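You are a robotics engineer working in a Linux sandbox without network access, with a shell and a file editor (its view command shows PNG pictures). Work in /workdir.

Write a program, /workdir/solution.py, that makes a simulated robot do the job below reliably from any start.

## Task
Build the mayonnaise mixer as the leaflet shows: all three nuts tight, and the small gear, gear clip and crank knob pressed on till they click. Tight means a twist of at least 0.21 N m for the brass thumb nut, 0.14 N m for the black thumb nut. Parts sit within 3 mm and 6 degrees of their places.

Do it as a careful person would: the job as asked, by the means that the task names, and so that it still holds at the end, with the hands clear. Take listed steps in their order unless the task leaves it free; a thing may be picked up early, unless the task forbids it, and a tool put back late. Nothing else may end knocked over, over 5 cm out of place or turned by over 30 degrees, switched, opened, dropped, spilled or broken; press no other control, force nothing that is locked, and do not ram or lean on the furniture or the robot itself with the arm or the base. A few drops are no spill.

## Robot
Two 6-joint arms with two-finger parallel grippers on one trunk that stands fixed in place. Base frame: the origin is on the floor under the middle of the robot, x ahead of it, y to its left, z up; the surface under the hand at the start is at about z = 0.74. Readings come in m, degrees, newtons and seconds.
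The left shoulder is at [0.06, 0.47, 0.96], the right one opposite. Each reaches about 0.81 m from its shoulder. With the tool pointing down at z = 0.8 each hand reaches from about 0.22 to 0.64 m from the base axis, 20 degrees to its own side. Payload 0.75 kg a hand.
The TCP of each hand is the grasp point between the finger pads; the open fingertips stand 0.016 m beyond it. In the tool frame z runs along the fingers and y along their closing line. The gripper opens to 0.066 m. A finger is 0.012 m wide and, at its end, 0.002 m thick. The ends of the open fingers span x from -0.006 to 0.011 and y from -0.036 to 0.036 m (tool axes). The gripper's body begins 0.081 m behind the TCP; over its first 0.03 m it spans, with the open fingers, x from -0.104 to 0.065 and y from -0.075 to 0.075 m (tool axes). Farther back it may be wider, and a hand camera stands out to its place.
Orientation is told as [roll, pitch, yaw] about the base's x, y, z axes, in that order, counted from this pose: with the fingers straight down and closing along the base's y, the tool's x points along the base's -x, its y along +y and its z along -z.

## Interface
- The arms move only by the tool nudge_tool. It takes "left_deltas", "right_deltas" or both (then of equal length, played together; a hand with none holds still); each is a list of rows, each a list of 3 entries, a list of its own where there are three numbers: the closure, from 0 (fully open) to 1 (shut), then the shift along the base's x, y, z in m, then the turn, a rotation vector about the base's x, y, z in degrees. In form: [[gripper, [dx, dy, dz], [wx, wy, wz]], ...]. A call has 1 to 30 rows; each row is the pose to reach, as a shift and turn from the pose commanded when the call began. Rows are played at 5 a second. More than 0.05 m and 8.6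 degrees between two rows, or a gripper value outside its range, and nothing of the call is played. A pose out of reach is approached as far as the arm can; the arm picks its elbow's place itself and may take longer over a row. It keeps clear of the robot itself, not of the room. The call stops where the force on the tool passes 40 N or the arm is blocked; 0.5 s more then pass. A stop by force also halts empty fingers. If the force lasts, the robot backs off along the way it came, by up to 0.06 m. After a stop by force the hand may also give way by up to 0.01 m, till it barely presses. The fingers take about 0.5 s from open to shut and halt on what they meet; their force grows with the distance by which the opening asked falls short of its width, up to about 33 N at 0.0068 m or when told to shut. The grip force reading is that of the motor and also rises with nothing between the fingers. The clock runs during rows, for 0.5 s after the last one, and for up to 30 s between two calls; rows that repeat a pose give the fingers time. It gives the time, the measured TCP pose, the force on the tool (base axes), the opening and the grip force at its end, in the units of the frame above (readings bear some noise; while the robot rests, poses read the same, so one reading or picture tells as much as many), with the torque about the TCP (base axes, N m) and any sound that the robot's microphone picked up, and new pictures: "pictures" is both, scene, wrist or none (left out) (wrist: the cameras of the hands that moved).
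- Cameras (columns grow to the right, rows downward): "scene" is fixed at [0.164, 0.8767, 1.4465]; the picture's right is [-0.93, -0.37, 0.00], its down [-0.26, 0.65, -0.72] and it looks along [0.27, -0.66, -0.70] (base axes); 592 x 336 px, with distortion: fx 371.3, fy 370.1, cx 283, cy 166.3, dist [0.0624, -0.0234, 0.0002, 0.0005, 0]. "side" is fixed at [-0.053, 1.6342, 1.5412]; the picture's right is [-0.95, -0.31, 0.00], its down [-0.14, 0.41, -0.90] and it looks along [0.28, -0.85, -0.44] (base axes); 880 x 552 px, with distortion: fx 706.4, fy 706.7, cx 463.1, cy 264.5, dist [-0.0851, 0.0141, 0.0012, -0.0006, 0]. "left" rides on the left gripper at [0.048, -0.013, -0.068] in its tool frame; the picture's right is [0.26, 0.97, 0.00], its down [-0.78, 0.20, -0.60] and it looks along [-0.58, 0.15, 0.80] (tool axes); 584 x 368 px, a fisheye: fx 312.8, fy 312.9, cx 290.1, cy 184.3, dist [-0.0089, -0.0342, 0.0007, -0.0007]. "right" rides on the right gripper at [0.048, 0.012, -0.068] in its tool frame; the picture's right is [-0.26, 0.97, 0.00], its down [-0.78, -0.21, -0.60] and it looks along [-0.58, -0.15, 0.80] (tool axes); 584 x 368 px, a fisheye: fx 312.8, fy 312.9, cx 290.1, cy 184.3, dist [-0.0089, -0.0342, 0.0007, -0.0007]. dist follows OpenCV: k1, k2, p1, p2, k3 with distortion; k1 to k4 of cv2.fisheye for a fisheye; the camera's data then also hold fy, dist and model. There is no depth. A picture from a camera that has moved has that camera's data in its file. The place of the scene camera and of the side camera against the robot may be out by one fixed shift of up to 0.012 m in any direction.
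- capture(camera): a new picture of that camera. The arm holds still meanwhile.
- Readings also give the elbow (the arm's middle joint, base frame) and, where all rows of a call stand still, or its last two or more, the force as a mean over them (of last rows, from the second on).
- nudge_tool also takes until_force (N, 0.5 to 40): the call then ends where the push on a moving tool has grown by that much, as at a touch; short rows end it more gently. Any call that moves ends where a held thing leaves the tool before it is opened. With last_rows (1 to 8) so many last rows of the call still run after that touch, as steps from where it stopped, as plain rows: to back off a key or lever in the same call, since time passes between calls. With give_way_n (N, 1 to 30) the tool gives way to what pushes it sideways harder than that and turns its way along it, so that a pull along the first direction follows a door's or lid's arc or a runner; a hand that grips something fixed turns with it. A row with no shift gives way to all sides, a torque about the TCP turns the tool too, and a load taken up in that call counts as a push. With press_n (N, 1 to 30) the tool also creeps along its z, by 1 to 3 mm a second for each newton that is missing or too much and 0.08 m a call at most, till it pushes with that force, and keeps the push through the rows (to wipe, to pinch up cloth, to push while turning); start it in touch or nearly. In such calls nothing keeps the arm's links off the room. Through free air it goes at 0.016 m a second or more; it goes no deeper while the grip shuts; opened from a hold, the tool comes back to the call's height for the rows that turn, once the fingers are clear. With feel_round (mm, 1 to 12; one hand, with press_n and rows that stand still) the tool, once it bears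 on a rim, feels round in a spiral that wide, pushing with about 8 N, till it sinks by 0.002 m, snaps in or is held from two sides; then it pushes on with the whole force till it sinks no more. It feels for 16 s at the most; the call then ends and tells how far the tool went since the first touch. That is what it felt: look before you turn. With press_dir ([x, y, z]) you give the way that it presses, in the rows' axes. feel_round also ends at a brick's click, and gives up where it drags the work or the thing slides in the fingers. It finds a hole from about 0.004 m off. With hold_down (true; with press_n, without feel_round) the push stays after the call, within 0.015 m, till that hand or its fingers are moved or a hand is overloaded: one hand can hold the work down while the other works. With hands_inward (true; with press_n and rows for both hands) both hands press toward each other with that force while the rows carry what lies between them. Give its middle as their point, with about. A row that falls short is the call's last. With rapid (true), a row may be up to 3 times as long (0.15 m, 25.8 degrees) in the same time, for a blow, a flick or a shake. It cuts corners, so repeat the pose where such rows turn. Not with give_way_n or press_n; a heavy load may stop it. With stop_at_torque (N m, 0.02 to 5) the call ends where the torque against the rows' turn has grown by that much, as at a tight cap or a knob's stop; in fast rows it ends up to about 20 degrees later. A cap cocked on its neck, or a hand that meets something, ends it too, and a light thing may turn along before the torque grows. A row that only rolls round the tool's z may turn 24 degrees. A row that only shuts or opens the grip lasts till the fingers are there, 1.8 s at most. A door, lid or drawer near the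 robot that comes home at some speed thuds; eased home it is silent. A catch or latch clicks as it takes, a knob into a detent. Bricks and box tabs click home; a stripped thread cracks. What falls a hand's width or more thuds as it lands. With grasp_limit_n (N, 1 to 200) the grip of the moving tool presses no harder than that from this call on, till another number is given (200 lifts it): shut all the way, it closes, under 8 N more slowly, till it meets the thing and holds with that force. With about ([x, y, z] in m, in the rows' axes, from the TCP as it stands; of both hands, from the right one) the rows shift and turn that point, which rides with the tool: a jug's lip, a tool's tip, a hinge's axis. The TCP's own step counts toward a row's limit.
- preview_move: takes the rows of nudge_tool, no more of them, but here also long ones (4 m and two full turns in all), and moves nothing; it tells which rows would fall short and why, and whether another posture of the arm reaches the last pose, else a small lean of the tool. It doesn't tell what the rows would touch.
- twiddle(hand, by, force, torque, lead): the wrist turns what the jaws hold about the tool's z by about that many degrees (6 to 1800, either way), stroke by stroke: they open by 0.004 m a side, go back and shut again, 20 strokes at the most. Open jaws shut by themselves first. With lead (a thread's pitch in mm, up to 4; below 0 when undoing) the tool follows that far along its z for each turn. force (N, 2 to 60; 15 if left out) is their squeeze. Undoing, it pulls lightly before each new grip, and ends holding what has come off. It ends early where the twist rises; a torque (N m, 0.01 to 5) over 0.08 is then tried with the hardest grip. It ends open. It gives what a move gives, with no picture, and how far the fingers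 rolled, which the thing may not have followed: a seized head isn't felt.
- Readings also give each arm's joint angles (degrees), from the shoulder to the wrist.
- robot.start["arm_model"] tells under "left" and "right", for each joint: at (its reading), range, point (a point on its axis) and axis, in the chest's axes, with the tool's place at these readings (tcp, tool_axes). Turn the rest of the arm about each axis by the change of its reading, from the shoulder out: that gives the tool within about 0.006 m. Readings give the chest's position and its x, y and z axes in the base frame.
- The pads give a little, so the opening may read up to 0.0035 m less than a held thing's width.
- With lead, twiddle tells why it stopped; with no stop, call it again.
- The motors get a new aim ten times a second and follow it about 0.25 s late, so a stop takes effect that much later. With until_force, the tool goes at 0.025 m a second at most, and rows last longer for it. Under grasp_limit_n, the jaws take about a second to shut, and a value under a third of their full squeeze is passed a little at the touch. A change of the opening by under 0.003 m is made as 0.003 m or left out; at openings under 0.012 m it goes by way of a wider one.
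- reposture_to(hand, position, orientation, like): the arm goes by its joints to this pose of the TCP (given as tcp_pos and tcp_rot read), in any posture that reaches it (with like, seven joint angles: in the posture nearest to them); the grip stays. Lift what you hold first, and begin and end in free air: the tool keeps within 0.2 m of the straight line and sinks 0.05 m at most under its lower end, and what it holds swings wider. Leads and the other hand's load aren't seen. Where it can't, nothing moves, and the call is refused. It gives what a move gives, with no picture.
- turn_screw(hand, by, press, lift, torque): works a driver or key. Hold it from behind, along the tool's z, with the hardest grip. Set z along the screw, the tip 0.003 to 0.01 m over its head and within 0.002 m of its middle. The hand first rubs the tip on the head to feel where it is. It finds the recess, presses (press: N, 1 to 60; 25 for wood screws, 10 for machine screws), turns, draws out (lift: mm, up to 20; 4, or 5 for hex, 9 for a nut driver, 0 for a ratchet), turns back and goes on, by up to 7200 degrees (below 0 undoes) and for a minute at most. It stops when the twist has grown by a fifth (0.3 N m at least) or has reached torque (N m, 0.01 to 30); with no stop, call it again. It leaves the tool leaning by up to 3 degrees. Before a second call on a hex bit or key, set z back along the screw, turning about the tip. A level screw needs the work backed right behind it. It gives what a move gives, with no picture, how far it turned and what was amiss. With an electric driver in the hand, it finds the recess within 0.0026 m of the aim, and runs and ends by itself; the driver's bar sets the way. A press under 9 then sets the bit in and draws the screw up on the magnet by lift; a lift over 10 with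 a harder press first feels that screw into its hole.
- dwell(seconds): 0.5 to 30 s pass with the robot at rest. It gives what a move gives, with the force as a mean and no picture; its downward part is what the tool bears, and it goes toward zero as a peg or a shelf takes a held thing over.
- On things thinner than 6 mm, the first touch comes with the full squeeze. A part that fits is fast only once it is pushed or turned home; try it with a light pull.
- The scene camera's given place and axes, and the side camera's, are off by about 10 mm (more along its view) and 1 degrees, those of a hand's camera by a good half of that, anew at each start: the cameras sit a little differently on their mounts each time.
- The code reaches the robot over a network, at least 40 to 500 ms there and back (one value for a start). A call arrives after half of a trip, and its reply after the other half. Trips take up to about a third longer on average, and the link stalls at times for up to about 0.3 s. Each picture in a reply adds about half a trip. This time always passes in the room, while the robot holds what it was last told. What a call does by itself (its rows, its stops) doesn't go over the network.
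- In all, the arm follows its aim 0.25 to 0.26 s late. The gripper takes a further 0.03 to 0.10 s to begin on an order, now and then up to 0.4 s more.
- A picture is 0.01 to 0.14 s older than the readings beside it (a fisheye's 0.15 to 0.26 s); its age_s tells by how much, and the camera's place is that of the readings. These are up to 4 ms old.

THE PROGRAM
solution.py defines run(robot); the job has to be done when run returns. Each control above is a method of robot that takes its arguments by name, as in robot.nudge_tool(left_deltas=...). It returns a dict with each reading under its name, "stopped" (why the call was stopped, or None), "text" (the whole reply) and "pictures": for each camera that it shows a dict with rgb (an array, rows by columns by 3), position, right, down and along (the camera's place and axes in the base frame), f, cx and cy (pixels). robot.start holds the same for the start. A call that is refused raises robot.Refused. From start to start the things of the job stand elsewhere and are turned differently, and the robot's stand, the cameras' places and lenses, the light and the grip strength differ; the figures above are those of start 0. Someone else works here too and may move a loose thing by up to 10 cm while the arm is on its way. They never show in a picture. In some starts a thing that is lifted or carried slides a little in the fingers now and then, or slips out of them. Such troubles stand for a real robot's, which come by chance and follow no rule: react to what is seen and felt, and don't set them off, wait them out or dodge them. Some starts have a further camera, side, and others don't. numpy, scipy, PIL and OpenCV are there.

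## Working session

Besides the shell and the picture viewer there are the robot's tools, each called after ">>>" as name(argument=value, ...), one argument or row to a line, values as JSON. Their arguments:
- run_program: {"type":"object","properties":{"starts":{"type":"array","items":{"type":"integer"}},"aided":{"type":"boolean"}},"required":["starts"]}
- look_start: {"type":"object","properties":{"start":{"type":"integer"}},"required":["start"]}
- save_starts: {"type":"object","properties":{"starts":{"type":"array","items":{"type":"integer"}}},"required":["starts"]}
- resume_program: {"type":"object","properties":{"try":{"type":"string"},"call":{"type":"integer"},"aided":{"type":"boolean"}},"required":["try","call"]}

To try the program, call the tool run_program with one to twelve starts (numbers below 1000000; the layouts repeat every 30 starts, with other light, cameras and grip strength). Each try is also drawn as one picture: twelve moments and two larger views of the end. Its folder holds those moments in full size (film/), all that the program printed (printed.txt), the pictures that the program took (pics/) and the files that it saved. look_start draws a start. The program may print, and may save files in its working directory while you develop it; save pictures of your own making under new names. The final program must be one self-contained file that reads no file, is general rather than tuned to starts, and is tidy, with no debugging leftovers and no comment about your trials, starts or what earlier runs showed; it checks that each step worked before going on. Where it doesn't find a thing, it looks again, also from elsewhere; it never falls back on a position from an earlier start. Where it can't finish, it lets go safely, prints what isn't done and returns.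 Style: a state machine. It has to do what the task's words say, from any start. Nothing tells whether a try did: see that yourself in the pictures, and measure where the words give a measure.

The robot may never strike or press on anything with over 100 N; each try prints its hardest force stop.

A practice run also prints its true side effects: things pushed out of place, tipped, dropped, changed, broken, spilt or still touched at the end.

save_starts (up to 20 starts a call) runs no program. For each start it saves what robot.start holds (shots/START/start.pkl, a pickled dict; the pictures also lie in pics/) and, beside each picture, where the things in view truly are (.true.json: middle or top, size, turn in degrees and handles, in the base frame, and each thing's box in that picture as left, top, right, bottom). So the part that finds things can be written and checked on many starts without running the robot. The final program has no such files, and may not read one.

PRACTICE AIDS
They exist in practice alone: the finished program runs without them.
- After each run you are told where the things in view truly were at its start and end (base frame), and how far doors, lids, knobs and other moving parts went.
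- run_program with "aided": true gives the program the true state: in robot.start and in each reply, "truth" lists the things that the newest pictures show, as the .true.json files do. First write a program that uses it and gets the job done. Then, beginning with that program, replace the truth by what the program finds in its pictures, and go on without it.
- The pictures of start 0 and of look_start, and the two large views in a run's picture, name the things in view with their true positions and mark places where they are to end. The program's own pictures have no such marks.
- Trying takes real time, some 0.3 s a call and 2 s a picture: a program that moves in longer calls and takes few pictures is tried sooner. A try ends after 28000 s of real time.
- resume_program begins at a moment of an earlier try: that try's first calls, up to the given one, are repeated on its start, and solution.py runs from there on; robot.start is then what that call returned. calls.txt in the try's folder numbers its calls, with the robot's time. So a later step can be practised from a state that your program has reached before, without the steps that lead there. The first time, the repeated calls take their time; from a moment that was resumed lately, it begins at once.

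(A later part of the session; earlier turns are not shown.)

```bash
cd /workdir && sed -n 1,380p src/80_assembly.py
```

```text
# ----------------------------------------------------------------------------
# The job, as a state machine: each state is a method that gives the next one.
# ----------------------------------------------------------------------------
PITCH, THREAD = 1.25, 7.5    # of the nuts: how far they sink in a turn, and in all
FREE_TURN = 2070    # the degrees that a nut turns before it comes near its seat
TIGHT = {'brass nut': 0.21, 'black nut': 0.14}    # N m
SEARCH_ORDER = (('deck', 'large gear', 'collar', 'middle gear'), ('lemon dripper', 'oil dripper', 'knob', 'brass nut'),
                ('jar',), ('beater',), ('small gear', 'black nut', 'needle', 'clip'))
MOST_SETBACKS = 14    # for one thing
EASY_REACH, HARD_REACH = 648.0, 705.0    # from a shoulder, as seen from above
MOST_PULL = 38.0    # how far the base may be drawn from where it stood


@dataclass(eq=False)
class Thing:
    """One of the kit's parts, and its step in the leaflet."""
    part: Part
    parent: object    # the thing that it sits on
    seat: np.ndarray    # its pose on that thing
    depth: float    # how far it slides on or in
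    rise: float    # how far over its seat it is clear of everything
    joint: str
    pose: np.ndarray = None    # None while it is in a hand or hasn't been found
    placed: bool = False
    fast: bool = False
    done: bool = False
    turned: float = 0.0
    stops: float = 0.0    # how often the twist has ended a stroke
    fell: bool = False
    setbacks: int = 0
    searches: int = 0
    tries: int = 0    # how often it was to be taken from where it is
    stopovers: int = 0
    doubts: int = 0    # how often it was found wanting in its place
    missed_at: tuple = ()    # the spots where it was looked for in vain

    @property
    def place(self):
        return self.parent.pose @ self.seat

    @property
    def middle(self):
        return apply(self.pose, self.part.middle)

    @property
    def tilts(self):
        return tuple(sorted({*self.part.tilts, *(self.part.tumbles if self.fell or len(self.missed_at) > 1 else ())}))


def kit():
    """The things in the order of the leaflet's steps."""
    def thing(name, parent, at, depth, joint='rest', rise=0):
        things.append(Thing(PARTS[name], parent, pose(at), depth, max(depth, rise) + 12, joint))
        return things[-1]
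    base = Thing(PARTS['base'], None, None, 0, 0, 'rest', np.eye(4), placed=True, fast=True, done=True)
    things = [base]
    jar = thing('jar', base, (0, 0, BASE_TOP), 5)
    thing('beater', jar, (0, 0, 5), 20.5)
    thing('collar', jar, (0, 0, 68), 7)
    deck = thing('deck', base, (0, 0, POST_TOP), 23)
    for at in POSTS[:2]:
        thing('brass nut', base, (*at, POST_TOP + 10), 11.1, 'screw')
    thing('small gear', deck, (0, 0, 10), 16, 'press')
    thing('middle gear', deck, (33.1, 0, 10), 18)
    thing('clip', deck, (33.1, 0, 20), 8, 'press')
    crank = thing('large gear', deck, (93.8, 0, 10), 32)
    thing('black nut', deck, (93.8, 0, 32), 10, 'screw')
    thing('knob', crank, (*CRANK_PIN, 10), 12.5, 'press')
    cups = [thing(name, deck, (-28, y, -1.3), 11.1) for name, y in (('oil dripper', 24), ('lemon dripper', -24))]
    for cup in cups:
        thing('needle', cup, (0, 0, 10), 14, rise=40)
    return things


def thread_height(nut):
    return nut.place[2, 3] + max(THREAD - PITCH * nut.turned / 360, 0)


class Scene:
    """What is known of the table, and the looking that keeps it known."""

    def __init__(self, robot):
        origin = find_mixer(robot)
        self.hands = [Hand(robot, name, origin) for name in SIDE]
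        self.hand = self.hands[1]
        self.things = kit()
        self.base, self.deck = self.named('base'), self.named('deck')
        self.clutter = upright(ROOM_FOR_PARTS, ROOM_FOR_LEAFLET)
        self.home = self.base.middle    # where the base stood at first
        self.slid = np.zeros(3)    # how far it has been drawn since the tray was last seen
        self.mixer_lost = False

    def named(self, name):
        return next(thing for thing in self.things if thing.part.name == name)

    def missing(self):
        return [thing for thing in self.things if thing.pose is None]

    def shapes(self, *but):
        return [(thing.part.shape, thing.pose) for thing in self.things if thing.pose is not None and thing not in but]

    def hiders(self, *but):
        return upright(*STANDS) + self.shapes(*but)

    def obstacles(self, *but):
        robot = pose(np.mean([hand.errors[:3] - hand.shoulder for hand in self.hands], 0))
        return upright(*SURFACES) + [(ROBOT_PLATE, robot)] + self.clutter + self.hiders(*but)

    def neighbours(self, thing, within):
        """The loose things next to one, the nearest first."""
        gaps = {other: distances(apply(other.pose, other.part.shape.skin), [(thing.part.shape, thing.pose)], within).min()
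                for other in self.things if other is not thing and other.pose is not None and not other.placed}
        return sorted((other for other in gaps if gaps[other] < within), key=gaps.get)

    def use(self, hand):
        """Makes room for that hand."""
        if self.hand is not hand:
            park(self.hand, self.obstacles())
        self.hand = hand

    def look_at(self, at, distance, count=1, steepness=0.85, but=None):
        """Pictures of a spot from several sides, as near to that distance as a hand can get."""
        obstacles, hiders = self.obstacles(), self.hiders(but)
        for further in (0, 45, 105, 180):
            for hand in sorted(self.hands, key=lambda hand: norm(hand.errors[:2] - at[:2]) - 120 * (hand is self.hand)):
                q, sides = lookouts(hand, at, distance + further, obstacles)
                if len(q) < 20:
                    continue
                self.use(hand)
                hidden = np.any([shape.hides(apply(inv(T), at + 200 * sides), apply(inv(T), at)) for shape, T in hiders], 0)
                views, cost = [], 5 * np.abs(sides[:, 2] - steepness) + 4 * hidden
                for _ in range(count):
                    choice = np.argmin(cost + 0.3 * effort(hand, q))
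                    views.append(look_from(hand, q[choice], obstacles))
                    cost += 3 * np.maximum(0, 1 - angle(sides, sides[choice]) / 45)
                return views
        return []

    def look_over(self, xs, ys, distance, steepness):
        """Pictures of the table at a grid of spots, from well above what may lie there."""
        known, self.clutter = self.clutter, self.clutter + upright(ROOM_FOR_PARTS)
        try:
            return [view for k, y in enumerate(ys[::-SIDE[self.hand.name]]) for x in xs[::(-1) ** k]
                    for view in self.look_at(np.array([x, y, 0]), distance, steepness=steepness)]
        finally:
            self.clutter = known

    def find(self, charts, things, taken=()):
        """Gives each of the things the best fit in the charts that no other thing has a better claim to, and that
        is clear of the shapes that are taken. A weak fit has to wait for a second search, among fewer spots."""
        for names, least in product(SEARCH_ORDER, (0.4, 0.2)):
            wanted, claims = [thing for thing in things if thing.part.name in names and thing.pose is None], []
            for part, thing in {thing.part: thing for thing in wanted}.items():
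                count = sum(other.part is part for other in wanted) + len(thing.missed_at)
                for fit in (fit for chart in charts for fit in search_chart(chart, part, count, self.hiders() + self.clutter, thing.tilts)):
                    doubts = sum(norm(apply(fit.pose, part.middle) - at) < 25 for at in thing.missed_at)
                    doubts += 2 * overlaps(part, fit.pose, self.clutter) + 0.5 * (off_tray(apply(fit.pose, part.middle)) > 70)
                    claims.append((fit.score * 0.7 ** doubts, part, rested(part, fit.pose, self.shapes())))
            for score, part, T in sorted(claims, key=lambda claim: -claim[0]):
                thing = next((thing for thing in wanted if thing.part is part and thing.pose is None), None)
                note('claim', part.name, score, apply(T, part.middle), bool(thing)) if score > least and not overlaps(part, T, [*taken, *self.shapes()]) else 0
                if thing and score > least and not overlaps(part, T, [*taken, *self.shapes()]):
                    thing.pose = T

    def search(self, things, around=None):
        """Looks for the things round a spot, or over the whole table."""
        if around is None:
            views = self.look_over((-125, 0, 140), np.linspace(-520, 580, 9), 250, (0.95, 0.85, 0.75)[things[0].searches % 3])
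            low, high = (-215, -680), (340, 760)
        else:
            x, y, _ = around
            views = self.look_over((x - 55, x + 55), (y - 60, y + 60), 230, 1.0)
            low, high = (max(x - 170, -215), y - 170), (x + 170, y + 170)
        charts = [Chart(views, low, high, self.shapes(), height=height) for height in (9, 58)]
        if things[0].fell and self.deck.placed:
            charts.append(Chart(views, (-130, -160), (150, 160), self.shapes(), DECK_TOP))
        self.find(charts, things, [(cup.part.shape, cup.place) for cup in self.things if 'dripper' in cup.part.name and self.deck.placed])

    def spot(self, thing, views, least=0.33):
        """Looks for a loose thing close to where it was last seen. False if it isn't there."""
        part, others = thing.part, self.hiders(thing)
        fit = best_fit(views, part, [(1.0, thing.pose)] + search_near(views, part, thing.middle, 14, others, thing.tilts), others)
        note('spot', part.name, fit.score, fit.count, apply(fit.pose, part.middle) - thing.middle, angle(fit.pose[:3, 2], Z), above_ground(part, fit.pose, others))
        if fit.score > least:
            thing.pose = rested(part, fit.pose, others)
        return fit.score > least

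    def move_mixer(self, step):
        for thing in self.things:
            if thing.placed:
                thing.pose = step @ thing.pose

    def follow_mixer(self, views):
        """Allows for a slip of the base on the tray; the deck shows it best once it is on. False if it isn't seen."""
        root = self.deck if self.deck.done else self.base
        shape, others = root.part.shape, self.hiders(root)

        def best(starts, reach):
            fits = [fit_shape(views, shape, T, [4, 4, 1.5, 0.2, 0.2, 1.5], reach, others) for T in starts]
            return max(fits, key=lambda fit: fit.score)
        fit = max(best([root.pose], 8), best([root.pose], 18), key=lambda fit: fit.score)
        if fit.score < 0.65:
            x, y, way = grid((-10, 0, 10), (-10, 0, 10), np.arange(-15, 16, 5))
            fit = best([fit.pose, best(root.pose @ shift(x, y) @ spin(2, way), 14).pose], 8)
        note('mixer', fit.score, fit.count, twist(fit.pose, root.pose), 'base', self.base.pose[:2, 3], heading(self.base.pose[:3, 0]))
        if fit.score < 0.5 or fit.count < 300:
            return False
        step = levelled(fit.pose) @ inv(levelled(root.pose))
        if np.linalg.norm(apply(step, BASE.skin) - BASE.skin, axis=1).max() > 1.8:
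            self.move_mixer(step)
        for view in views:
            view.pose = root.pose @ inv(fit.pose) @ view.pose
        return True

    def follow_tray(self, views):
        """Allows for the tray having slid along with the base. False if it isn't seen."""
        fits = [fit_shape(views, TRAY, pose(share * self.slid), [8, 8, 1.5, 0.2, 0.2, 2], 14, self.shapes()) for share in np.linspace(0, 1, 5)]
        fit = max(fits, key=lambda fit: fit.score)
        note('tray', fit.score, fit.count, twist(fit.pose, np.eye(4)), self.slid)
        if fit.score > 0.4:
            self.move_tray(levelled(fit.pose))
        return fit.score > 0.4

    def move_tray(self, step):
        """As places are told from the tray, it is all else that shifts."""
        back = inv(step)
        for hand in self.hands:
            hand.errors[:4] = *apply(back, hand.errors[:3]), hand.errors[3] + heading(back[:3, 0])
        for thing in self.things:
            if thing.pose is not None and (thing.placed or off_tray(thing.middle) > 0):
                thing.pose = back @ thing.pose
        self.clutter, self.home, self.slid = [(shape, back @ T) for shape, T in self.clutter], apply(back, self.home), np.zeros(3)

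    def follow_crank(self, views):
        """Sees where the crank's pin is, as the large gear is free to turn."""
        gear = self.named('large gear')
        others = self.hiders(gear)
        fit = turned_to_pin(views, gear.part, refit(views, gear.part, gear.pose, others).pose, others)
        note('crank', fit.score, heading(fit.pose[:3, 0]), heading(gear.pose[:3, 0]))
        if fit.score > 0.4:
            gear.pose = gear.pose @ spin(2, heading(fit.pose[:3, 0]) - heading(gear.pose[:3, 0]))

    def takes(self, thing, obstacles):
        return holds(self.hands, thing.part, thing.pose @ thing.part.spins, LIFT, obstacles, 0.5)

    def can_take(self, thing, obstacles):
        return min(hold.cost for hold in self.takes(thing, obstacles)) < 12

    def pull_steps(self):
        """The shifts of the base that there is room for, beginning with none. The tray goes along for half the way at least."""
        loose = np.vstack([apply(T, shape.skin) for shape, T in self.hiders(*(thing for thing in self.things if thing.placed))])
        steps = spin(2, np.arange(90, 271, 5))[:, None, :3, 0] * np.arange(4, 2 * MOST_PULL, 2)[:, None]
        gap = min(distances(loose, base_among(self.shapes()), 10).min() - 1, 9)
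        room = np.array([[distances(loose - step / 2, base_among(self.shapes()), 10).min() > gap for step in row] for row in steps])
        near_home = np.linalg.norm(steps + self.base.middle - self.home, axis=2) < MOST_PULL
        return np.vstack([np.zeros(3), steps[np.cumprod(room, 1).astype(bool) & near_home]])

    def pull_for_crank(self):
        """The shift of the base that brings the crank's axle into easy reach. None if there is no need, or little to gain."""
        steps = self.pull_steps()
        axle = apply(self.base.pose, (*POSTS[2], 0)) + steps
        far = np.min([np.linalg.norm(axle[:, :2] - hand.errors[:2], axis=1) for hand in self.hands], 0)
        cost = np.maximum(far, EASY_REACH) + 0.2 * np.linalg.norm(steps, axis=1)
        return steps[cost.argmin()] if cost[0] > max(cost.min() + 10, HARD_REACH) else None

    def pull_from(self, thing):
        """The shift of the base that leaves most room round a thing beside the tray. None if that is of no use."""
        steps = self.pull_steps()
        posts = apply(self.base.pose, [(*at, 0) for at in POSTS]) + steps[:, None]
        room = np.linalg.norm((posts - thing.middle)[..., :2], axis=2).min(1)
        return steps[room.argmax()] if off_tray(thing.middle) > 0 and room[0] < min(room.max() - 10, 120) else None


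class Assembly:
    def __init__(self, robot):
        self.robot = robot
        self.scene = Scene(robot)
        self.step = self.scene.things[0]    # the thing whose turn it is
        self.thing = self.grip = self.taken = self.goal = None    # the thing in work, and how it is taken and put
        self.stopover = False
        self.clicks = self.pulls = 0
        self.pull = None    # the shift that the base is to make
        self.stroke = 0, 0    # on a nut: where it begins, and its length

    @property
    def hand(self):
        return self.scene.hand

    def run(self, state):
        while state:
            note('STATE', state.__name__, self.step.part.name)
            checkpoint((self, state.__name__), state.__name__)
            try:
                state = state()
            except (Trouble, self.robot.Refused) as trouble:
                print(f'Setback: {trouble}.')
                note('SETBACK', trouble)
                self.step.setbacks += 1
                over = self.step.setbacks - MOST_SETBACKS
                state = self.recover if over < 0 else self.give_up if over < 3 else None

    # Getting to know the arms and the table

    def get_ready(self):
        for hand in self.scene.hands:
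            self.scene.use(hand)
            calibrate(hand, self.scene.obstacles())
        return self.survey

    def survey(self):
        scene = self.scene
        views = scene.look_over((-115, 105), np.linspace(-480, 540, 9), 260, 1.0)
        for hand in scene.hands:
            hand.cast[:] = colour_cast([view for view in views if view.hand is hand])
        charts, leaflet = [Chart(views, (-205, -580), (300, 720), scene.shapes(), height=height) for height in (9, 58)], find_leaflet(views)
        scene.clutter = upright(ROOM_FOR_LEAFLET) if leaflet is None else [(LEAFLET.shape, leaflet)]
        scene.find(charts, [thing for thing in scene.things if thing.part.name in SEARCH_ORDER[0]])
        scene.clutter += charts[0].cloth(scene.hiders())
        scene.find(charts, scene.missing())
        if scene.missing():
            scene.search(scene.missing())
        for first, second in zip(scene.things, scene.things[1:]):
            if first.part is second.part and second.pose is not None and first.middle[1] < second.middle[1]:
                first.pose, second.pose = second.pose, first.pose
        return self.choose_part

    # Finding the next part

    def choose_part(self):
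        """The next part is that of the next step. Before the deck goes on, what it would shut in is moved."""
        scene = self.scene
        waiting = [thing for thing in scene.things if not thing.done]
        if not waiting:
            return self.finish
        self.step = self.thing = step = waiting[0]
        if scene.mixer_lost:
            return self.find_base
        if self.wants_pull():
            return self.pull_base
        if step.placed:
            return self.check_part
        if step is scene.deck:
            mixer = [(BASE, scene.base.pose), (step.part.shape, step.place)]
            for thing in waiting[1:]:
                if thing.pose is not None and not thing.stopovers and distances(thing.middle[None], mixer[:1], 90)[0] < 80:
                    if not scene.can_take(thing, upright(*SURFACES) + mixer):
                        return self.set_aside(thing)
        return self.search_part if step.pose is None else self.look_at_part

    def set_aside(self, thing):
        self.thing = thing
        thing.stopovers += 1
        return self.look_at_part

    def look_at_part(self):
        scene, thing = self.scene, self.thing
        misses, thing.tries = len(thing.missed_at), thing.tries + 1
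        views = scene.look_at(thing.middle, 125 + 0.43 * thing.part.size, 2, (0.75, 0.85, 0.95)[(misses + thing.tries) % 3], thing)
        if thing.tries > 4 or not views or not scene.spot(thing, views, max(0.33 - 0.02 * misses, 0.26)):
            thing.missed_at, thing.pose, thing.tries = thing.missed_at + (thing.middle,), None, 0
            raise Trouble(f'the {thing.part.name} is not where it was')
        for other in scene.neighbours(thing, 45):
            if other.part.size < 200:
                scene.spot(other, views)
        return self.plan_move

    def search_part(self):
        """Looks round the spot where the part was, and every other time over the whole table."""
        scene, thing = self.scene, self.thing
        thing.searches += 1
        scene.search([thing], thing.missed_at[-1] if thing.missed_at and thing.searches % 2 else None)
        if thing.pose is None:
            raise Trouble(f'the {thing.part.name} is not to be seen')
        return self.look_at_part

    # Shifting the base, where the hands lack reach or room

    def wants_pull(self, thing=None):
        """Whether to draw the base away from that thing, or else to bring the crank's end within reach."""
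        if self.pulls > 3 or not (thing or self.step.part.name in ('large gear', 'black nut')):
```

```bash
cd /workdir && sed -n 381,730p src/80_assembly.py; cat dev/harness.py dev/m1.py
```

```text
            return False
        self.pull = self.scene.pull_from(thing) if thing else self.scene.pull_for_crank()
        return self.pull is not None

    def pull_base(self):
        """Draws the base a little nearer by one of its posts."""
        scene, base, grips = self.scene, self.scene.base, self.scene.base.part.grips
        self.pulls += 1
        ends = (base.pose, scene.obstacles()), (pose(self.pull) @ base.pose, scene.obstacles(*(thing for thing in scene.things if thing.placed)))
        costs = np.array([sum(grip_costs(hand, grips, T[None], 0, obstacles, 0.5)[:, 0] for T, obstacles in ends) for hand in scene.hands])
        costs += [grip.cost + angle((grip.touch - base.part.middle) * (1, 1, 0), self.pull) / 25 for grip in grips]
        k, choice = np.unravel_index(costs.argmin(), costs.shape)
        hand, grip = scene.hands[k], grips[choice]
        note('pull', hand.name, self.pull, costs.min(), grip.touch, grip.lean, heading(grip.pose[:3, 2]))
        if np.isfinite(costs.min()):
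            self.thing, self.grip = base, grip
            scene.use(hand)
            seen = grasp(hand, base.part, grip, base.pose, scene.obstacles(), scene.hiders(base))
            scene.slid, scene.mixer_lost = drag(hand, apply(inv(hand.tool) @ seen, grip.touch), self.pull), True
            scene.move_mixer(pose(scene.slid))
            work_fingers(hand, grip.opening)
            back_off(hand)
        return self.choose_part

    def find_base(self):
        scene, steepness = self.scene, (0.9, 0.8, 0.97)[self.step.setbacks % 3]
        if scene.slid.any() and not scene.follow_tray(scene.look_over((-20,), SIDE[self.hand.name] * np.array([220, 380]), 280, steepness)):
            raise Trouble('the tray is not where it was')
        views = scene.look_at(apply(scene.base.pose, (20, 0, POST_TOP)), 220, 2, steepness, scene.deck)
        if not scene.follow_mixer(views):
            raise Trouble('the mixer is not where it was')
        note('BASE', truth_of(self, scene.deck), yaw_of(scene.deck))
        scene.mixer_lost = False
        return self.choose_part

    # Moving it

    def goals_of(self, thing):
        """The poses that the thing may have in its place, and what speaks against each. The crank's pin is to
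        point ahead as in the leaflet, unless that is too far for the hands."""
        if thing.part.name != 'large gear':
            return thing.place @ thing.part.spins, 0.0
        ways = np.arange(0, 360, 30)
        goals = thing.place @ spin(2, ways)
        far = np.min([np.linalg.norm(apply(goals, (*CRANK_PIN, 0))[:, :2] - hand.errors[:2], axis=1) for hand in self.scene.hands], 0)
        return goals, 7.0 * (ways > 0) + np.maximum(far - 735, 0) / 4

    def plan_move(self):
        """Takes the part straight to its place if one hand can do that well, else by way of the tray."""
        scene, thing, part = self.scene, self.thing, self.thing.part
        takes = scene.takes(thing, scene.obstacles())
        if not np.isfinite(min(hold.cost for hold in takes)):
            return self.make_room
        obstacles, direct = scene.obstacles(thing), np.inf
        if thing is self.step:
            goals, extra = self.goals_of(thing)
            gives = holds(scene.hands, part, goals, thing.rise, obstacles + [(part.shape, goals[0])], 1.0, extra)
            take, give = min(zip(takes, gives), key=lambda pair: pair[0].cost + pair[1].cost)
            direct, self.goal, self.stopover = take.cost + give.cost, give.pose, False
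            note('plan', take.hand.name, direct, 'least', min(hold.cost for hold in takes), min(hold.cost for hold in gives), 'lean', take.grip.lean, take.grip.touch, take.grip.opening)
        else:
            gives = [Hold(grip.cost, hand, grip, None) for hand in scene.hands for grip in part.grips]
            obstacles += [(Shape().tube(90, 0, 160), shift(*at[:2])) for at in (scene.base.middle, self.step.middle)]
        if direct > min(hold.cost for hold in takes) + min(hold.cost for hold in gives) + 3.5 + 3 * thing.stopovers:
            cost, first, rest = plan_stopover(part, takes, gives, scene.hiders(thing) + scene.clutter, obstacles)
            note('stopover', cost, first and (first.hand.name, first.grip.lean, rest[:3, 3].round(), angle(rest[:3, 2], Z).round()))
            if cost < direct + 2.5 - 3 * thing.stopovers:
                take, self.goal, self.stopover, direct = first, rest, True, cost
        if not np.isfinite(direct):
            raise Trouble(f'there is no way to move the {part.name}')
        scene.use(take.hand)
        self.grip, thing.pose = take.grip, take.pose
        return self.take_part

    def make_room(self):
        """Sets aside a neighbour that keeps the fingers from the part, or draws the base away from it."""
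        scene, thing = self.scene, self.thing
        near = [other for other in scene.neighbours(thing, 110) if other is not self.step and other.stopovers < 3]
        for group in [[other] for other in near] + [near[:2], near]:
            if group and scene.can_take(thing, scene.obstacles(*group)):
                for other in group:
                    if scene.can_take(other, scene.obstacles()):
                        return self.set_aside(other)
        if self.wants_pull(thing):
            thing.stopovers = 0
            return self.pull_base
        thing.tries += 1
        raise Trouble(f'there is no way to take the {thing.part.name}')

    def take_part(self):
        scene, thing, part, hand, grip = self.scene, self.thing, self.thing.part, self.hand, self.grip
        thing.pose = grasp(hand, part, grip, thing.pose, scene.obstacles(), scene.hiders(thing))
        hand.load = part.shape, squared(inv(hand.tool) @ thing.pose, grip)
        thing.pose, thing.missed_at, thing.searches, thing.tries = None, (), 0, 0
        go_straight(hand, shift(z=LIFT) @ hand.tool, 8, rest=2, pictures='wrist')
        measure_load(hand, part, grip)
        return self.put_down if self.stopover else self.carry_part

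    def bring_over(self, goal, rise, higher=12):
        """Carries the part to that height over a pose, and sees how it is held then."""
        hand = self.hand
        travel(hand, hand.joints_for(tool_for(hand, goal, rise + higher)), self.scene.obstacles())
        go_straight(hand, tool_for(hand, goal, rise), 8, rest=2, pictures='wrist')
        measure_load(hand, self.thing.part, self.grip)

    def put_down(self):
        hand, goal = self.hand, self.goal
        self.bring_over(goal, 20)
        hand.steer(tool_for(hand, goal, 5), hand.load[1][:3, 3])
        hand.steer(tool_for(hand, goal, -1), hand.load[1][:3, 3], 2.0, touching=True)
        if height_over(hand, goal) > 0.5:
            bear_down(hand, goal, 2.5)
        note('put down', twist(hand.tool @ hand.load[1], goal))
        self.thing.stopovers += self.thing is self.step
        self.let_go()
        return self.choose_part

    def carry_part(self):
        scene, thing, hand, grip = self.scene, self.thing, self.hand, self.grip
        goals = self.goal @ thing.part.spins
        cost = access(hand, goals @ inv(hand.load[1]), grip.opening, thing.rise, scene.obstacles())
        goal = goals[cost.argmin()]
        self.bring_over(goal, thing.rise, 45 if thing.part.name == 'collar' else 12)
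        shape, T = thing.parent.part.shape, thing.parent.pose
        fit = fit_shape([hand.view()], shape, T, [1, 1, 1, 0.3, 0.3, 0.3], 6, scene.hiders(thing.parent), pivot=apply(inv(T), goal[:3, 3]))
        note('parent', fit.score, fit.count, twist(fit.pose @ inv(T) @ goal, goal))
        self.goal = fit.pose @ inv(T) @ goal if fit.score > 0.35 else goal
        return self.fit_part

    # Fitting it

    def fit_part(self):
        thing, hand = self.thing, self.hand
        self.clicks = hand.clicks
        if not slide_on(hand, self.goal, thing.depth, THREAD + 1.4 if thing.joint == 'screw' else max(thing.depth - 3.3, 1.6)):
            raise Trouble(f'the {thing.part.name} does not go on')
        return {'rest': self.seat_part, 'press': self.press_part, 'screw': self.start_nut}[thing.joint]

    def let_go(self):
        hand = self.hand
        self.thing.pose, hand.load = hand.tool @ hand.load[1], None
        ease(hand)
        work_fingers(hand, self.grip.opening)
        back_off(hand)

    def seat_part(self):
        thing = self.thing
        push_home(self.hand, self.goal, 2.5)
        if height_over(self.hand, self.goal) > min(thing.depth / 2, 5.5):
            raise Trouble(f'the {thing.part.name} does not go home')
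        thing.placed = thing.fast = True
        self.let_go()
        return self.check_part

    def press_part(self):
        thing, hand = self.thing, self.hand
        push_home(hand, self.goal, 3.5)
        if height_over(hand, self.goal) > min(thing.depth / 2 + 0.5, 5.5):
            raise Trouble(f'the {thing.part.name} does not go home')
        thing.placed, thing.fast = True, press_down(hand, self.goal, np.arange(9, hand.squeeze, 4), self.clicks)
        self.let_go()
        thing.pose = self.goal
        return self.check_part

    def press_top(self):
        """Presses the part home with the fingertips, which takes no grip."""
        scene, thing = self.scene, self.thing
        top = thing.pose @ shift(z=thing.part.shape.skin[:, 2].max())
        tools, corners = pressing_tools(top)
        costs = np.array([access(hand, shift(z=3) @ tools, 3, 15, scene.obstacles()) + (angle(tools[:, :3, 2], -Z) / 35) ** 2 for hand in scene.hands])
        k, choice = np.unravel_index(costs.argmin(), costs.shape)
        if not np.isfinite(costs.min()):
            raise Trouble(f'there is no way to press the {thing.part.name}')
        hand, tool, corner = scene.hands[k], tools[choice], corners[choice]
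        scene.use(hand)
        hand.set_opening(3)
        view = look_from(hand, hand.joints_for(shift(z=18) @ tool), scene.obstacles())
        fit = refit([view], thing.part, thing.pose, scene.hiders(thing), 1.0, 0.3)
        note('top', hand.name, angle(tool[:3, 2], -Z), fit.score, twist(fit.pose, thing.pose))
        tool = pose(fit.pose[:3, 3] - thing.pose[:3, 3]) @ tool
        hand.steer(shift(z=4) @ tool, corner)
        hand.settle(shift(z=4) @ tool, corner)
        hand.steer(tool, corner, 2.0, touching=True)
        hand.load = Shape(), pose(corner)
        try:
            thing.fast = press_down(hand, tool @ pose(corner), (5, 12, 18, 24, 30, 35), hand.clicks)
        finally:
            hand.load = None
        go_straight(hand, shift(z=25) @ hand.tool, 8)
        if not thing.fast:
            self.doubt('did not click', thing.pose)
        return self.check_part

    def start_nut(self):
        """Turns the nut onto its thread as far as the hand can from where it is."""
        thing, hand, goal = self.thing, self.hand, self.goal
        centre, G = shift(z=height_over(hand, goal)) @ goal, inv(hand.load[1])
        _, begin, length = best_stroke(hand, centre, G, self.grip.width, self.scene.obstacles())
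        thing.placed, thing.stops, thing.turned = True, 0, float(np.clip(length - begin % 360, 0, 180))
        note('first stroke', begin, length, thing.turned, height_over(hand, goal))
        if thing.turned:
            sweep(hand, centre, G, 0, -thing.turned, PITCH * thing.turned / 360, touching=True, push=hand.pushing(-2 * Z, hand.load[1][:3, 3]))
        self.let_go()
        thing.pose = shift(z=THREAD - PITCH * thing.turned / 360) @ goal
        return self.check_part

    def reach_for_nut(self):
        """Brings the fingers round the nut in the way that gives the best strokes."""
        scene, thing, part = self.scene, self.thing, self.thing.part
        if self.wants_pull():
            return self.pull_base
        obstacles, centre = scene.obstacles(thing), thing.pose
        hand, grip, (_, begin, length) = max(
            ((hand, grip, best_stroke(hand, centre, grip.pose, grip.opening, obstacles))
             for hand in scene.hands for grip in part.grips if grip.opening > grip.width + 10 and abs(grip.lean) < 80),
            key=lambda way: way[2][0] - 0.6 * way[1].cost + 0.2 * (way[0] is self.hand))
        note('strokes', hand.name, grip.lean, length, hand.joints_for(centre @ spin(2, np.array([begin, begin - length / 2, begin - length])) @ grip.pose)[:, 2])
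        if length < 20:
            raise Trouble(f'there is no room to turn the {part.name}')
        scene.use(hand)
        hand.set_opening(grip.opening)
        view = look_from(hand, hand.joints_for(centre @ spin(2, begin) @ grip.pose @ shift(z=-STANDOFF)), scene.obstacles())
        fit = refit([view], part, centre, scene.hiders(thing), 1.0, 0.5)
        note('nut', fit.score, twist(fit.pose, centre))
        self.goal = pose((*(fit.pose if fit.score > 0.3 else centre)[:2, 3], thread_height(thing)), centre[:3, :3])
        self.grip, self.stroke = grip, (begin, length)
        go_straight(hand, self.goal @ spin(2, begin) @ grip.pose, 6)
        return self.turn_nut

    def turn_nut(self):
        """Makes one stroke. The nut is tight once the twist has ended several, or the fingers have long slid on it at
        their hardest grip. Near the seat the strokes are slow, since the hand swings back by what it overruns a stop,
        and the last motion is forward. If the nut draws the fingers aside, it is looked at anew."""
        thing, hand, grip, centre, (begin, length) = self.thing, self.hand, self.grip, self.goal, self.stroke
        tool = centre @ spin(2, begin) @ grip.pose
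        hand.settle(tool, (0, 0, 10), 2.0, 2, 3.0)
        work_fingers(hand, 0)
        if not holding(hand, grip):
            raise Trouble(f'the fingers missed the {thing.part.name}')
        centre[:2, 3] += 0.7 * tool[:2, 1] * apply(inv(tool) @ hand.tool, (0, 0, 10))[1]
        slow = thing.stops or thing.turned > FREE_TURN - 10
        stroke = min(length, 35 if slow else FREE_TURN - thing.turned)
        torque = TIGHT[thing.part.name] * (1.17 if thing.turned < FREE_TURN + 300 else 1.03) if slow else 0.16
        reply = sweep(hand, centre, grip.pose, begin, begin - stroke, PITCH * stroke / 360, 2.0 if slow else 7.8, touching=True, stop_at_torque=torque)
        turned = wrap(begin - stroke / 2 - heading((inv(centre) @ hand.tool @ inv(grip.pose))[:3, 0])) + stroke / 2
        thing.turned += turned
        if 'torque' in (reply['stopped'] or ''):
            thing.stops += 1 if slow else 0.5
        elif thing.turned < FREE_TURN:
            thing.stops = 0
        thing.fast = thing.stops + (turned < 15) + max(thing.turned - FREE_TURN, 0) / 330 >= 3
        centre[2, 3] = thing.pose[2, 3] = thread_height(thing)
        note('stroke', turned, thing.turned, thing.stops, twist(hand.tool, centre @ spin(2, begin - turned) @ grip.pose)[:3], centre[:2, 3] - thing.pose[:2, 3], reply[hand.name + '_torque'][2], hand.squeeze, str(reply['stopped'])[:16], reply.get('heard', ''), yaw_of(thing))
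        if thing.fast:
            sweep(hand, centre, grip.pose, begin - turned, begin - turned - 6, pace=2.0, touching=True)
            note('last bit', hand.reply[hand.name + '_torque'][2], hand.reply.get('heard', ''), yaw_of(thing))
        work_fingers(hand, grip.opening)
        if thing.fast or norm(centre[:2, 3] - thing.pose[:2, 3]) > 5:
            back_off(hand)
            return self.check_part
        sweep(hand, centre, grip.pose, begin - turned, begin, pace=16, rapid=True)
        return self.turn_nut

    # Checking it

    def check_part(self):
        """Sees that the part is in its place; a click has told that already. One that isn't fast is made fast."""
        scene, thing, part = self.scene, self.thing, self.thing.part
        views = scene.look_at(thing.middle, 150 + 0.3 * part.size, 2, (0.8, 0.9, 0.7)[thing.setbacks % 3], thing)
        if thing is not scene.deck:
            scene.follow_mixer(views)
        if scene.named('large gear').placed and not scene.named('knob').done:
            scene.follow_crank(views)
        fit = refit(views, part, thing.pose, scene.hiders(thing), 2.5, 3)
        off, tilt = fit.pose[:3, 3] - thing.place[:3, 3], angle(fit.pose[:3, 2], Z)
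        note('CHECK', part.name, fit.score, fit.count, off, tilt, truth_of(self, thing))
        loose = 1.5 if part.name == 'needle' else 1.0
        if thing.fast and thing.joint == 'press':
            off[:] = 0
        elif fit.score < 0.3 or norm(off[:2]) > 4.5 * loose or tilt > 6 * loose or off[2] > 3 + THREAD * (thing.joint == 'screw'):
            self.doubt('is not in its place', fit.pose if fit.score > 0.3 else None)
        elif thing.fast and off[2] > 3:
            thing.fast, thing.stops, thing.turned = False, 0, FREE_TURN - 360 * (off[2] - 2) / PITCH
            raise Trouble(f'the {part.name} is not down')
        thing.done = thing.fast
        off[2] *= not thing.fast
        thing.pose = thing.place if thing is scene.deck else pose(thing.place[:3, 3] + off) @ spin(2, heading(fit.pose[:3, 0]))
        return self.choose_part if thing.done else self.reach_for_nut if thing.joint == 'screw' else self.press_top

    def doubt(self, fault, seen):
        """A part that is found wanting twice is taken anew from where it is seen."""
        thing = self.thing
        thing.doubts += 1
        if thing.doubts % 2 == 0:
            thing.missed_at, thing.fell = (thing.middle,), True
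            thing.pose, thing.placed, thing.fast = seen, False, False
        raise Trouble(f'the {thing.part.name} {fault}')

    # Setbacks, and the end

    def recover(self):
        """Gets the hand clear, and goes on from how things are."""
        scene, thing, hand = self.scene, self.thing, self.hand
        if thing is None:
            return self.get_ready
        if hand.load and holding(hand, self.grip) and not thing.placed:
            ease(hand)
            back_off(hand)
            return self.put_down if self.stopover else self.carry_part
        if hand.load:
            thing.fell, thing.missed_at = True, (apply(hand.tool @ hand.load[1], thing.part.middle),)
        if hand.closure == 1:
            hand.load = None
            work_fingers(hand, self.grip.opening)
        if clearance(hand.tool[None], moving_points(hand), scene.obstacles())[0] < 15:
            back_off(hand)
        return self.choose_part

    def give_up(self):
        """Puts down what the hand holds."""
        scene, hand, part = self.scene, self.hand, self.thing and self.thing.part
        if hand.load and holding(hand, self.grip):
            poses = np.concatenate([resting_poses(part, tilt, scene.hiders() + scene.clutter).reshape(-1, 4, 4) for tilt in part.rests or part.tilts])
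            self.goal = poses[access(hand, poses @ inv(hand.load[1]), self.grip.opening, LIFT, scene.obstacles()).argmin()]
            back_off(hand)
            self.put_down()
        elif hand.closure == 1:
            hand.load = None
            work_fingers(hand, self.grip.opening)
            back_off(hand)
        return self.finish

    def finish(self):
        park(self.hand, self.scene.obstacles())


def run(robot):
    try:
        job = Assembly(robot)
    except Trouble as trouble:
        print(f'Nothing is done: {trouble}.')
        return
    job.run(job.get_ready)
    left = [thing.part.name for thing in job.scene.things if not thing.done]
    print('Not done: ' + ', '.join(left) + '.' if left else 'The mixer is built.')


# ---- DEV HARNESS ----
import pickle as _pk, time as _tm, traceback as _tb, sys as _sys, types as _ty, os as _os
class Logged:
    def __init__(s,robot,n=0):
        s._r=robot; s.start=robot.start; s.Refused=robot.Refused; s.n=n; s.calls=[]; s.views=[]; s.t=robot.start.get('t',0); s.truth={}; s.seen(robot.start)
    def seen(s,rep):
        for name in {t['name'] for t in rep.get('truth',[])}: s.truth[name]=[t for t in rep['truth'] if t['name']==name]
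    def __getattr__(s,name):
        def f(**kw):
            rep=getattr(s._r,name)(**kw); s.n+=1; s.t=rep.get('t',s.t); s.seen(rep)
            s.calls.append(dict(n=s.n,name=name,kw=kw,rep={k:v for k,v in rep.items() if k!='pictures'}))
            for c,p in rep.get('pictures',{}).items(): p['n']=s.n; p['cam']=c; _os.makedirs('my',exist_ok=True); cv2.imwrite(f'my/{s.n:03d}_{c}.png',p['rgb'][:,:,::-1],[cv2.IMWRITE_PNG_COMPRESSION,1])
            return rep
        return f
LOG=None; _logf=None
def note(*a):
    global _logf
    if _logf is None: _logf=open('log.txt','a')
    np.set_printoptions(precision=2,suppress=True,linewidth=200)
    print(f'[{LOG.n} {LOG.t:.0f}s cpu{_tm.process_time():.0f}]' if LOG else '',*[round(float(x),2) if isinstance(x,(float,np.floating)) else x for x in a],file=_logf,flush=True)
def brief(r): return {k:(v[:70] if isinstance(v,str) else v) for k,v in r.items() if k not in('text','truth','pictures','t') and v is not None and not k.startswith(('left_','right_','chest','stopped in')) and 'joints allow' not in k}
_view0=Hand.view
def _view(self):
    v=_view0(self); picture=self.reply['pictures'][self.name]; v.n=picture.get('n')
    LOG.views.append(dict(n=v.n,cam=self.name,pose=v.pose,mount=self.mount,opening=self.opening,reading=self.reading,cast=self.cast,tag=getattr(LOG,'__dict__').get('tag'),load=self.load and ([n for n,p in PARTS.items() if p.shape is self.load[0]][0],self.load[1]),lens={k:x for k,x in picture.items() if k!='rgb'}))
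    return v
Hand.view=_view
TRUE={'jar':'mixer jar','collar':'splash collar','deck':'gear deck','brass nut':'brass thumb nut','black nut':'black thumb nut','clip':'gear clip','knob':'crank knob','needle':'drip needle'}
def truth_of(job,thing,at=None):
    ts=LOG.truth.get(TRUE.get(thing.part.name,thing.part.name),[])
    if not ts: return ''
    O=np.mean([h.shoulder-h.errors[:3] for h in job.scene.hands],0); O=np.array([round((O[0]-15)/50)*50+15,round((O[1]+2)/50)*50-2,752.])
    at=thing.middle if at is None else at
    t=min(ts,key=lambda t:norm(np.array(t['centre'])*1000-O-at))
    return f"TRUE {(np.array(t['centre'])*1000-O).round().astype(int)} z {(np.array(t['foot_top_z'])*1000-752).round().astype(int)} tilt {t['tilt']}"
class _P(_pk.Pickler):
    def persistent_id(s,o):
        if isinstance(o,Logged): return ('robot',)
        if isinstance(o,type) and globals().get(o.__name__) is o and o.__module__==Hand.__module__: return ('g',o.__name__)
        if 'Part' in globals() and isinstance(o,Part): return ('part',o.name)
        if isinstance(o,Shape):
            for n,p in PARTS.items():
                if p.shape is o: return ('shape',n)
            for n in ('BASE','ROOM_FOR_PARTS','ROOM_FOR_LEAFLET'):
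                if o is globals()[n]: return ('g',n)
            if o is LEAFLET.shape: return ('leaflet',)
        if isinstance(o,dict) and 'pictures' in o: return ('reply',_pk.dumps({k:v for k,v in o.items() if k!='pictures'}))
        if isinstance(o,View): return ('none',)
class _U(_pk.Unpickler):
    def persistent_load(s,p):
        return LOG if p[0]=='robot' else LEAFLET.shape if p[0]=='leaflet' else globals()[p[1]] if p[0]=='g' else PARTS[p[1]] if p[0]=='part' else PARTS[p[1]].shape if p[0]=='shape' else _pk.loads(p[1]) if p[0]=='reply' else None
def checkpoint(state,label=''):
    _os.makedirs('ck',exist_ok=True); LOG.tag=(label,state[0].scene.things.index(state[0].step))
    with open(f'ck/{LOG.n}.pkl','wb') as f: _P(f).dump(state)
    if LOG.n-getattr(checkpoint,'n',0)>60: flush(); checkpoint.n=LOG.n
def restore(path):
    with open(path,'rb') as f: return _U(f).load()
def flush():
    with open('log.pkl','wb') as f: _pk.dump(dict(calls=LOG.calls,views=LOG.views),f)
def begin(robot):
    if 'RESUME' in globals():
        job,state=restore(f'{RESUME[0]}/ck/{RESUME[1]}.pkl'); job.step.setbacks=min(job.step.setbacks,3)
        for a,b in zip(job.scene.things,kit()): a.seat,a.depth,a.joint,a.rise=b.seat,b.depth,b.joint,b.rise
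        return job,getattr(job,'choose_part' if state=='finish' else state)
    job=Assembly(robot); return job,job.get_ready
def run(robot):
    global LOG,RESUME
    if 'RESUMES' in globals() and robot.start['t']>0:
        RESUME=min(RESUMES,key=lambda r:norm(np.subtract(r[2],list(robot.start['left_tcp_pos'])+list(robot.start['right_tcp_pos']))))
    LOG=Logged(robot,globals().get('RESUME',(0,0))[1])
    try: main(LOG)
    except Exception: note(_tb.format_exc()); print(_tb.format_exc()[-700:])
    flush()
def yaw_of(thing):
    return [t['yaw'] for t in LOG.truth.get(TRUE.get(thing.part.name,thing.part.name),[])]
MOST_SETBACKS=6
_give_up=Assembly.give_up
def give_up(s):
    note('SKIPPED',s.step.part.name); _give_up(s); s.step.done=True; SKIPPED.append(s.step.part.name)
    if s.step.pose is None: s.step.pose=s.step.place
    return s.choose_part if LOG.t<3300 else s.finish
Assembly.give_up=give_up; SKIPPED=[]
def main(robot):
    job,state=begin(robot)
    for _ in range(5):
        try: job.run(state); break
        except Exception: note('CRASH',_tb.format_exc()); print(_tb.format_exc()[-300:]); state=job.give_up
    left=[t.part.name for t in job.scene.things if not t.done]+SKIPPED
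    print('Not done:',left) if left else print('built'); note('END',left)
```

```bash
cd /workdir && grep -n "brass nut" runs/026_start76/log.txt | head -5; awk '/STATE choose_part deck/{f=1} f' runs/026_start76/log.txt | grep -v " stroke \|STATE turn_nut" | sed -n 1,140p | cut -c1-190
```

```text
49:[42 135s cpu29] claim brass nut 0.68 [ -20.66 -395.34    9.44] True
51:[42 135s cpu29] claim brass nut 0.62 [ -76.91 -365.06    4.34] True
134:[109 302s cpu121] spot brass nut 0.0 0 [0. 0. 0.] 0.0 -5.09
135:[109 302s cpu122] spot brass nut 0.74 185 [ 2.27 -1.49 -4.81] 1.2 -4.98
156:[126 340s cpu124] STATE look_at_part brass nut
[126 340s cpu124] STATE choose_part deck
[126 340s cpu124] STATE look_at_part brass nut
[128 347s cpu124] spot brass nut 0.6 366 [-0.01  0.86  3.32] 0.21 -1.81
[128 347s cpu125] spot brass nut 0.64 135 [-1.53  1.74  1.04] 1.32 0.84
[128 347s cpu125] STATE plan_move brass nut
[128 347s cpu125] plan right 3.41 least 1.18 1.12 lean 36 [ 0.   0.  10.5] 43.4
[128 347s cpu125] STATE take_part brass nut
[129 353s cpu125] last look 0.54 177 [ 1.01 -0.31 -0.3  -0.28 -0.47  0.  ]
[132 357s cpu125] gripped 28.2 29.4 [ 0.97  0.91  0.92 -0.14 -0.04  0.1 ] 33.3
[133 359s cpu125] in hand 0.42 97 28.2 [-0.39  0.01  1.25  0.19  1.38  0.26]
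[133 359s cpu125] STATE carry_part brass nut
[135 366s cpu125] in hand 0.53 107 28.2 [ 0.58 -0.04 -0.98 -1.62  1.19 -2.01]
[135 366s cpu125] parent 0.93 33 [ 0.25 -0.15  0.12 -0.04 -0.07  0.03]
[135 366s cpu125] STATE fit_part brass nut
[136 368s cpu125] aimed [-0.21  0.34 14.41 -0.02 -0.1  -0.07]
[137 369s cpu125] entering 0 -3.28 [-0.2  -0.12]
[137 369s cpu125] STATE start_nut brass nut
[140 373s cpu125] STATE check_part brass nut
[143 384s cpu126] mixer 0.87 1110 [-0.11 -0.24  0.33 -0.03 -0.07  0.47] base [0. 0.] 0.0
[143 384s cpu126] CHECK brass nut 0.8 368 [0.99 0.58 6.3 ] 2.44 TRUE [-15  85 133] z [125 140] tilt 0
[143 384s cpu126] STATE reach_for_nut brass nut
[143 384s cpu126] strokes left 0 330 [67.4  66.24 67.41]
[144 388s cpu126] nut 0.62 [-1.26 -0.61  0.5  -0.23 -0.39  0.  ]
[198 562s cpu126] last bit 0.4  [79.0, 50.0]
[200 565s cpu126] STATE check_part brass nut
[202 570s cpu127] mixer 0.91 430 [-0.62  0.19  0.24  0.03 -0.2   0.57] base [0. 0.] 0.0
[202 570s cpu127] CHECK brass nut 0.71 368 [-0.22  0.14 -1.89] 1.49 TRUE [-15  86 125] z [118 133] tilt 0
[202 570s cpu127] STATE choose_part brass nut
[202 570s cpu127] STATE look_at_part brass nut
[205 582s cpu127] spot brass nut 0.72 367 [ 0.15  0.27 -1.56] 0.6 -1.62
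[205 582s cpu127] STATE plan_move brass nut
[205 582s cpu128] plan right 2.28 least 1.16 1.13 lean 0 [ 0.   0.  10.5] 43.4
[205 582s cpu128] STATE take_part brass nut
[206 586s cpu128] last look 0.67 180 [ 0.09  0.7  -1.82  0.74  0.44 -0.  ]
[209 590s cpu128] gripped 28.8 29.4 [ 0.94 -0.69  1.3  -0.07  0.16  0.16] 32.5
[210 592s cpu128] in hand 0.45 159 28.8 [ 1.08  0.2  -2.84  1.17  3.65  0.01]
[210 592s cpu128] STATE carry_part brass nut
[212 597s cpu128] in hand 0.45 159 28.8 [-0.17  0.03  0.11 -1.46 -1.08  0.14]
[212 597s cpu128] parent 0.58 244 [ 1.19  0.71 -2.15 -0.02 -0.46 -0.17]
[212 597s cpu128] STATE fit_part brass nut
[216 602s cpu128] aimed [-0.05  0.95 14.5  -0.28  0.01  0.45]
[217 603s cpu128] entering 0 2.94 [0.85 1.9 ]
[218 604s cpu128] entering 2 0.56 [-0.81 -0.43]
[219 610s cpu128] entering 3.5 -0.81 [-0.62 -0.22]
[220 616s cpu128] entering 5 -1.08 [-0.59 -0.34]
[221 621s cpu128] SETBACK the brass nut does not go on
[221 621s cpu128] STATE recover brass nut
[223 624s cpu128] STATE carry_part brass nut
[225 626s cpu129] in hand 0.48 151 28.2 [ 0.49 -0.14  0.61  1.04  0.09 -0.08]
[225 626s cpu129] parent 0.46 262 [-1.74 -2.9   2.19 -0.01 -0.04 -0.8 ]
[225 626s cpu129] STATE fit_part brass nut
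[226 627s cpu129] aimed [ 0.51  0.43 15.81  0.09 -0.06  0.04]
[227 629s cpu129] entering 0 0.22 [0.77 0.28]
[228 630s cpu129] entering 2 0.23 [0.76 0.06]
[229 636s cpu129] entering 3.5 -0.21 [ 0.72 -1.39]
[230 642s cpu129] entering 5 -0.28 [ 2.38 -1.94]
[231 647s cpu129] SETBACK the brass nut does not go on
[231 647s cpu129] STATE recover brass nut
[233 650s cpu129] STATE carry_part brass nut
[235 654s cpu129] in hand 0.51 140 28.2 [-0.19  0.14  4.39  0.18  3.22 -0.01]
[235 654s cpu129] parent 0.58 26 [ 0.45 -0.29  0.44  0.2  -0.17 -0.41]
[235 654s cpu129] STATE fit_part brass nut
[238 657s cpu129] aimed [-0.41 -0.13 15.72  0.54  0.44 -0.07]
[239 659s cpu129] entering 0 -0.65 [-0.12  0.39]
[240 660s cpu129] entering 2 -0.57 [-0.45 -0.11]
[241 666s cpu129] entering 3.5 -0.68 [-1.02 -0.62]
[242 671s cpu129] entering 5 -0.69 [-1.45 -1.22]
[243 677s cpu129] SETBACK the brass nut does not go on
[243 677s cpu129] STATE recover brass nut
[245 679s cpu129] STATE carry_part brass nut
[247 684s cpu129] in hand 0.47 139 28.2 [ 0.14 -0.2  -0.8   0.14  0.5  -0.02]
[247 684s cpu129] parent 0.4 273 [-1.02 -2.56  0.03 -0.18  0.25 -0.71]
[247 684s cpu129] STATE fit_part brass nut
[251 688s cpu129] aimed [ 0.19  0.18 15.85 -1.05  0.35 -0.43]
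[252 689s cpu129] entering 0 -0.3 [0.7  0.91]
[253 691s cpu129] entering 2 -0.21 [0.69 0.89]
[254 696s cpu129] entering 3.5 -0.03 [-0.1   0.65]
[255 702s cpu129] entering 5 -0.14 [-1.09  0.85]
[256 708s cpu129] SETBACK the brass nut does not go on
[256 708s cpu129] STATE recover brass nut
[258 710s cpu129] STATE carry_part brass nut
[260 712s cpu130] in hand 0.49 138 28.2 [-0.11 -0.19  0.22 -0.9   0.62  0.18]
[260 712s cpu130] parent 0.44 277 [-1.33 -2.32 -1.02 -0.26  0.28 -0.87]
[260 712s cpu130] STATE fit_part brass nut
[263 716s cpu130] aimed [-0.37 -0.48 13.24 -0.06  1.71  0.04]
[264 717s cpu130] entering 0 0.29 [1.44 0.94]
[265 718s cpu130] entering 2 0.38 [1.22 0.72]
[266 724s cpu130] entering 3.5 0.37 [ 0.91 -0.27]
[267 730s cpu130] entering 5 0.48 [ 1.96 -1.37]
[268 735s cpu130] SETBACK the brass nut does not go on
[268 735s cpu130] STATE recover brass nut
[270 738s cpu130] STATE carry_part brass nut
[272 740s cpu130] in hand 0.52 138 28.2 [-0.1   0.14  0.37  0.24 -0.01 -0.05]
[272 740s cpu130] parent 0.42 317 [-1.76 -2.73  2.5  -0.16  0.   -0.72]
[272 740s cpu130] STATE fit_part brass nut
[276 744s cpu130] aimed [-0.24  0.74 15.31 -0.82  0.27  0.15]
[277 746s cpu130] entering 0 -2.36 [ 1.17 -0.89]
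[277 746s cpu130] STATE start_nut brass nut
[281 755s cpu130] STATE check_part brass nut
[283 762s cpu130] mixer 0.93 497 [-3.29 -2.54  1.31  0.14 -0.18 -1.92] base [-0.62  0.19] 0.57
[283 762s cpu130] CHECK brass nut 0.1 375 [-6.59 -5.2  11.97] 10.2 TRUE [ -34 -166    7] z [ 0 15] tilt 0
[283 762s cpu130] SETBACK the brass nut is not in its place
[283 762s cpu130] STATE give_up brass nut
[283 762s cpu130] SKIPPED brass nut
[283 762s cpu130] STATE choose_part brass nut
[283 762s cpu130] STATE look_at_part small gear
[285 770s cpu131] spot small gear 0.15 430 [ 1.32  2.49 -2.01] 73.3 -1.93
[285 770s cpu131] SETBACK the small gear is not where it was
[285 770s cpu131] STATE recover small gear
[285 770s cpu131] STATE choose_part small gear
[285 770s cpu131] STATE search_part small gear
[289 780s cpu135] claim small gear 0.31 [  36.85 -413.95    2.22] True
[289 780s cpu135] STATE look_at_part small gear
[291 790s cpu136] spot small gear 0.66 387 [ 1.47  0.38 -0.06] 30.69 -0.04
[291 790s cpu136] STATE plan_move small gear
[291 790s cpu136] plan right 3.04 least 1.37 1.48 lean -20 [ 0.   0.  17.5] 32.8
[291 790s cpu136] STATE take_part small gear
[292 796s cpu136] last look 0.59 213 [ 0.14  0.48 -1.37  0.62 -0.32  0.16]
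[295 800s cpu136] gripped 15.4 16.8 [-0.6   0.56 -0.24  0.03  0.06  0.1 ] 32.7
[296 802s cpu136] in hand 0.41 128 15.4 [-0.72 -0.2  -0.11  0.57 -0.94  0.62]
[296 802s cpu136] STATE carry_part small gear
[298 808s cpu137] in hand 0.38 126 15.4 [ 0.17  0.21 -0.16  1.05 -0.49 -0.15]
[298 808s cpu137] parent 0.79 425 [-0.61 -0.81  0.7   0.3  -0.13 -0.13]
[298 808s cpu137] STATE fit_part small gear
[299 810s cpu137] aimed [-0.26  0.06 19.24 -0.9  -0.62 -0.23]
[300 811s cpu137] entering 0 -4.37 [-0.22  0.28]
[300 811s cpu137] STATE press_part small gear
[301 813s cpu137] seating 3 [ 0.49  1.24  1.86 -0.72 -0.89  0.04]
[302 814s cpu137] seating 6 [ 0.64  0.57  1.26 -0.85 -1.03  0.31]
[303 816s cpu137] press 9.0 [-0.32  0.43  1.13 -0.96 -0.87  0.56] {}
[304 818s cpu137] press 13.0 [ 0.03  0.54  0.95 -0.95 -1.01  0.78] {}
[305 820s cpu137] press 17.0 [-0.17  0.28  0.83 -1.08 -1.03  1.06] {}
[306 822s cpu137] press 21.0 [ 0.54 -0.78 -0.28 -1.44 -1.26  1.25] {'heard': 'snap'}
[310 827s cpu137] STATE check_part small gear
[312 834s cpu137] mixer 0.86 1066 [ 0.03 -0.29  1.39  0.07 -0.07 -0.22] base [-3.91 -2.35] -1.36
[312 834s cpu137] CHECK small gear 0.58 438 [-0.61 -0.45 -1.56] 0.5 TRUE [ -5  -3 129] z [118 140] tilt 0
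[312 834s cpu137] STATE choose_part small gear
[312 834s cpu137] STATE look_at_part middle gear
[314 841s cpu138] spot middle gear 0.81 418 [ 1.1   0.76 -1.14] 0.21 1.4
[314 841s cpu138] STATE plan_move middle gear
```

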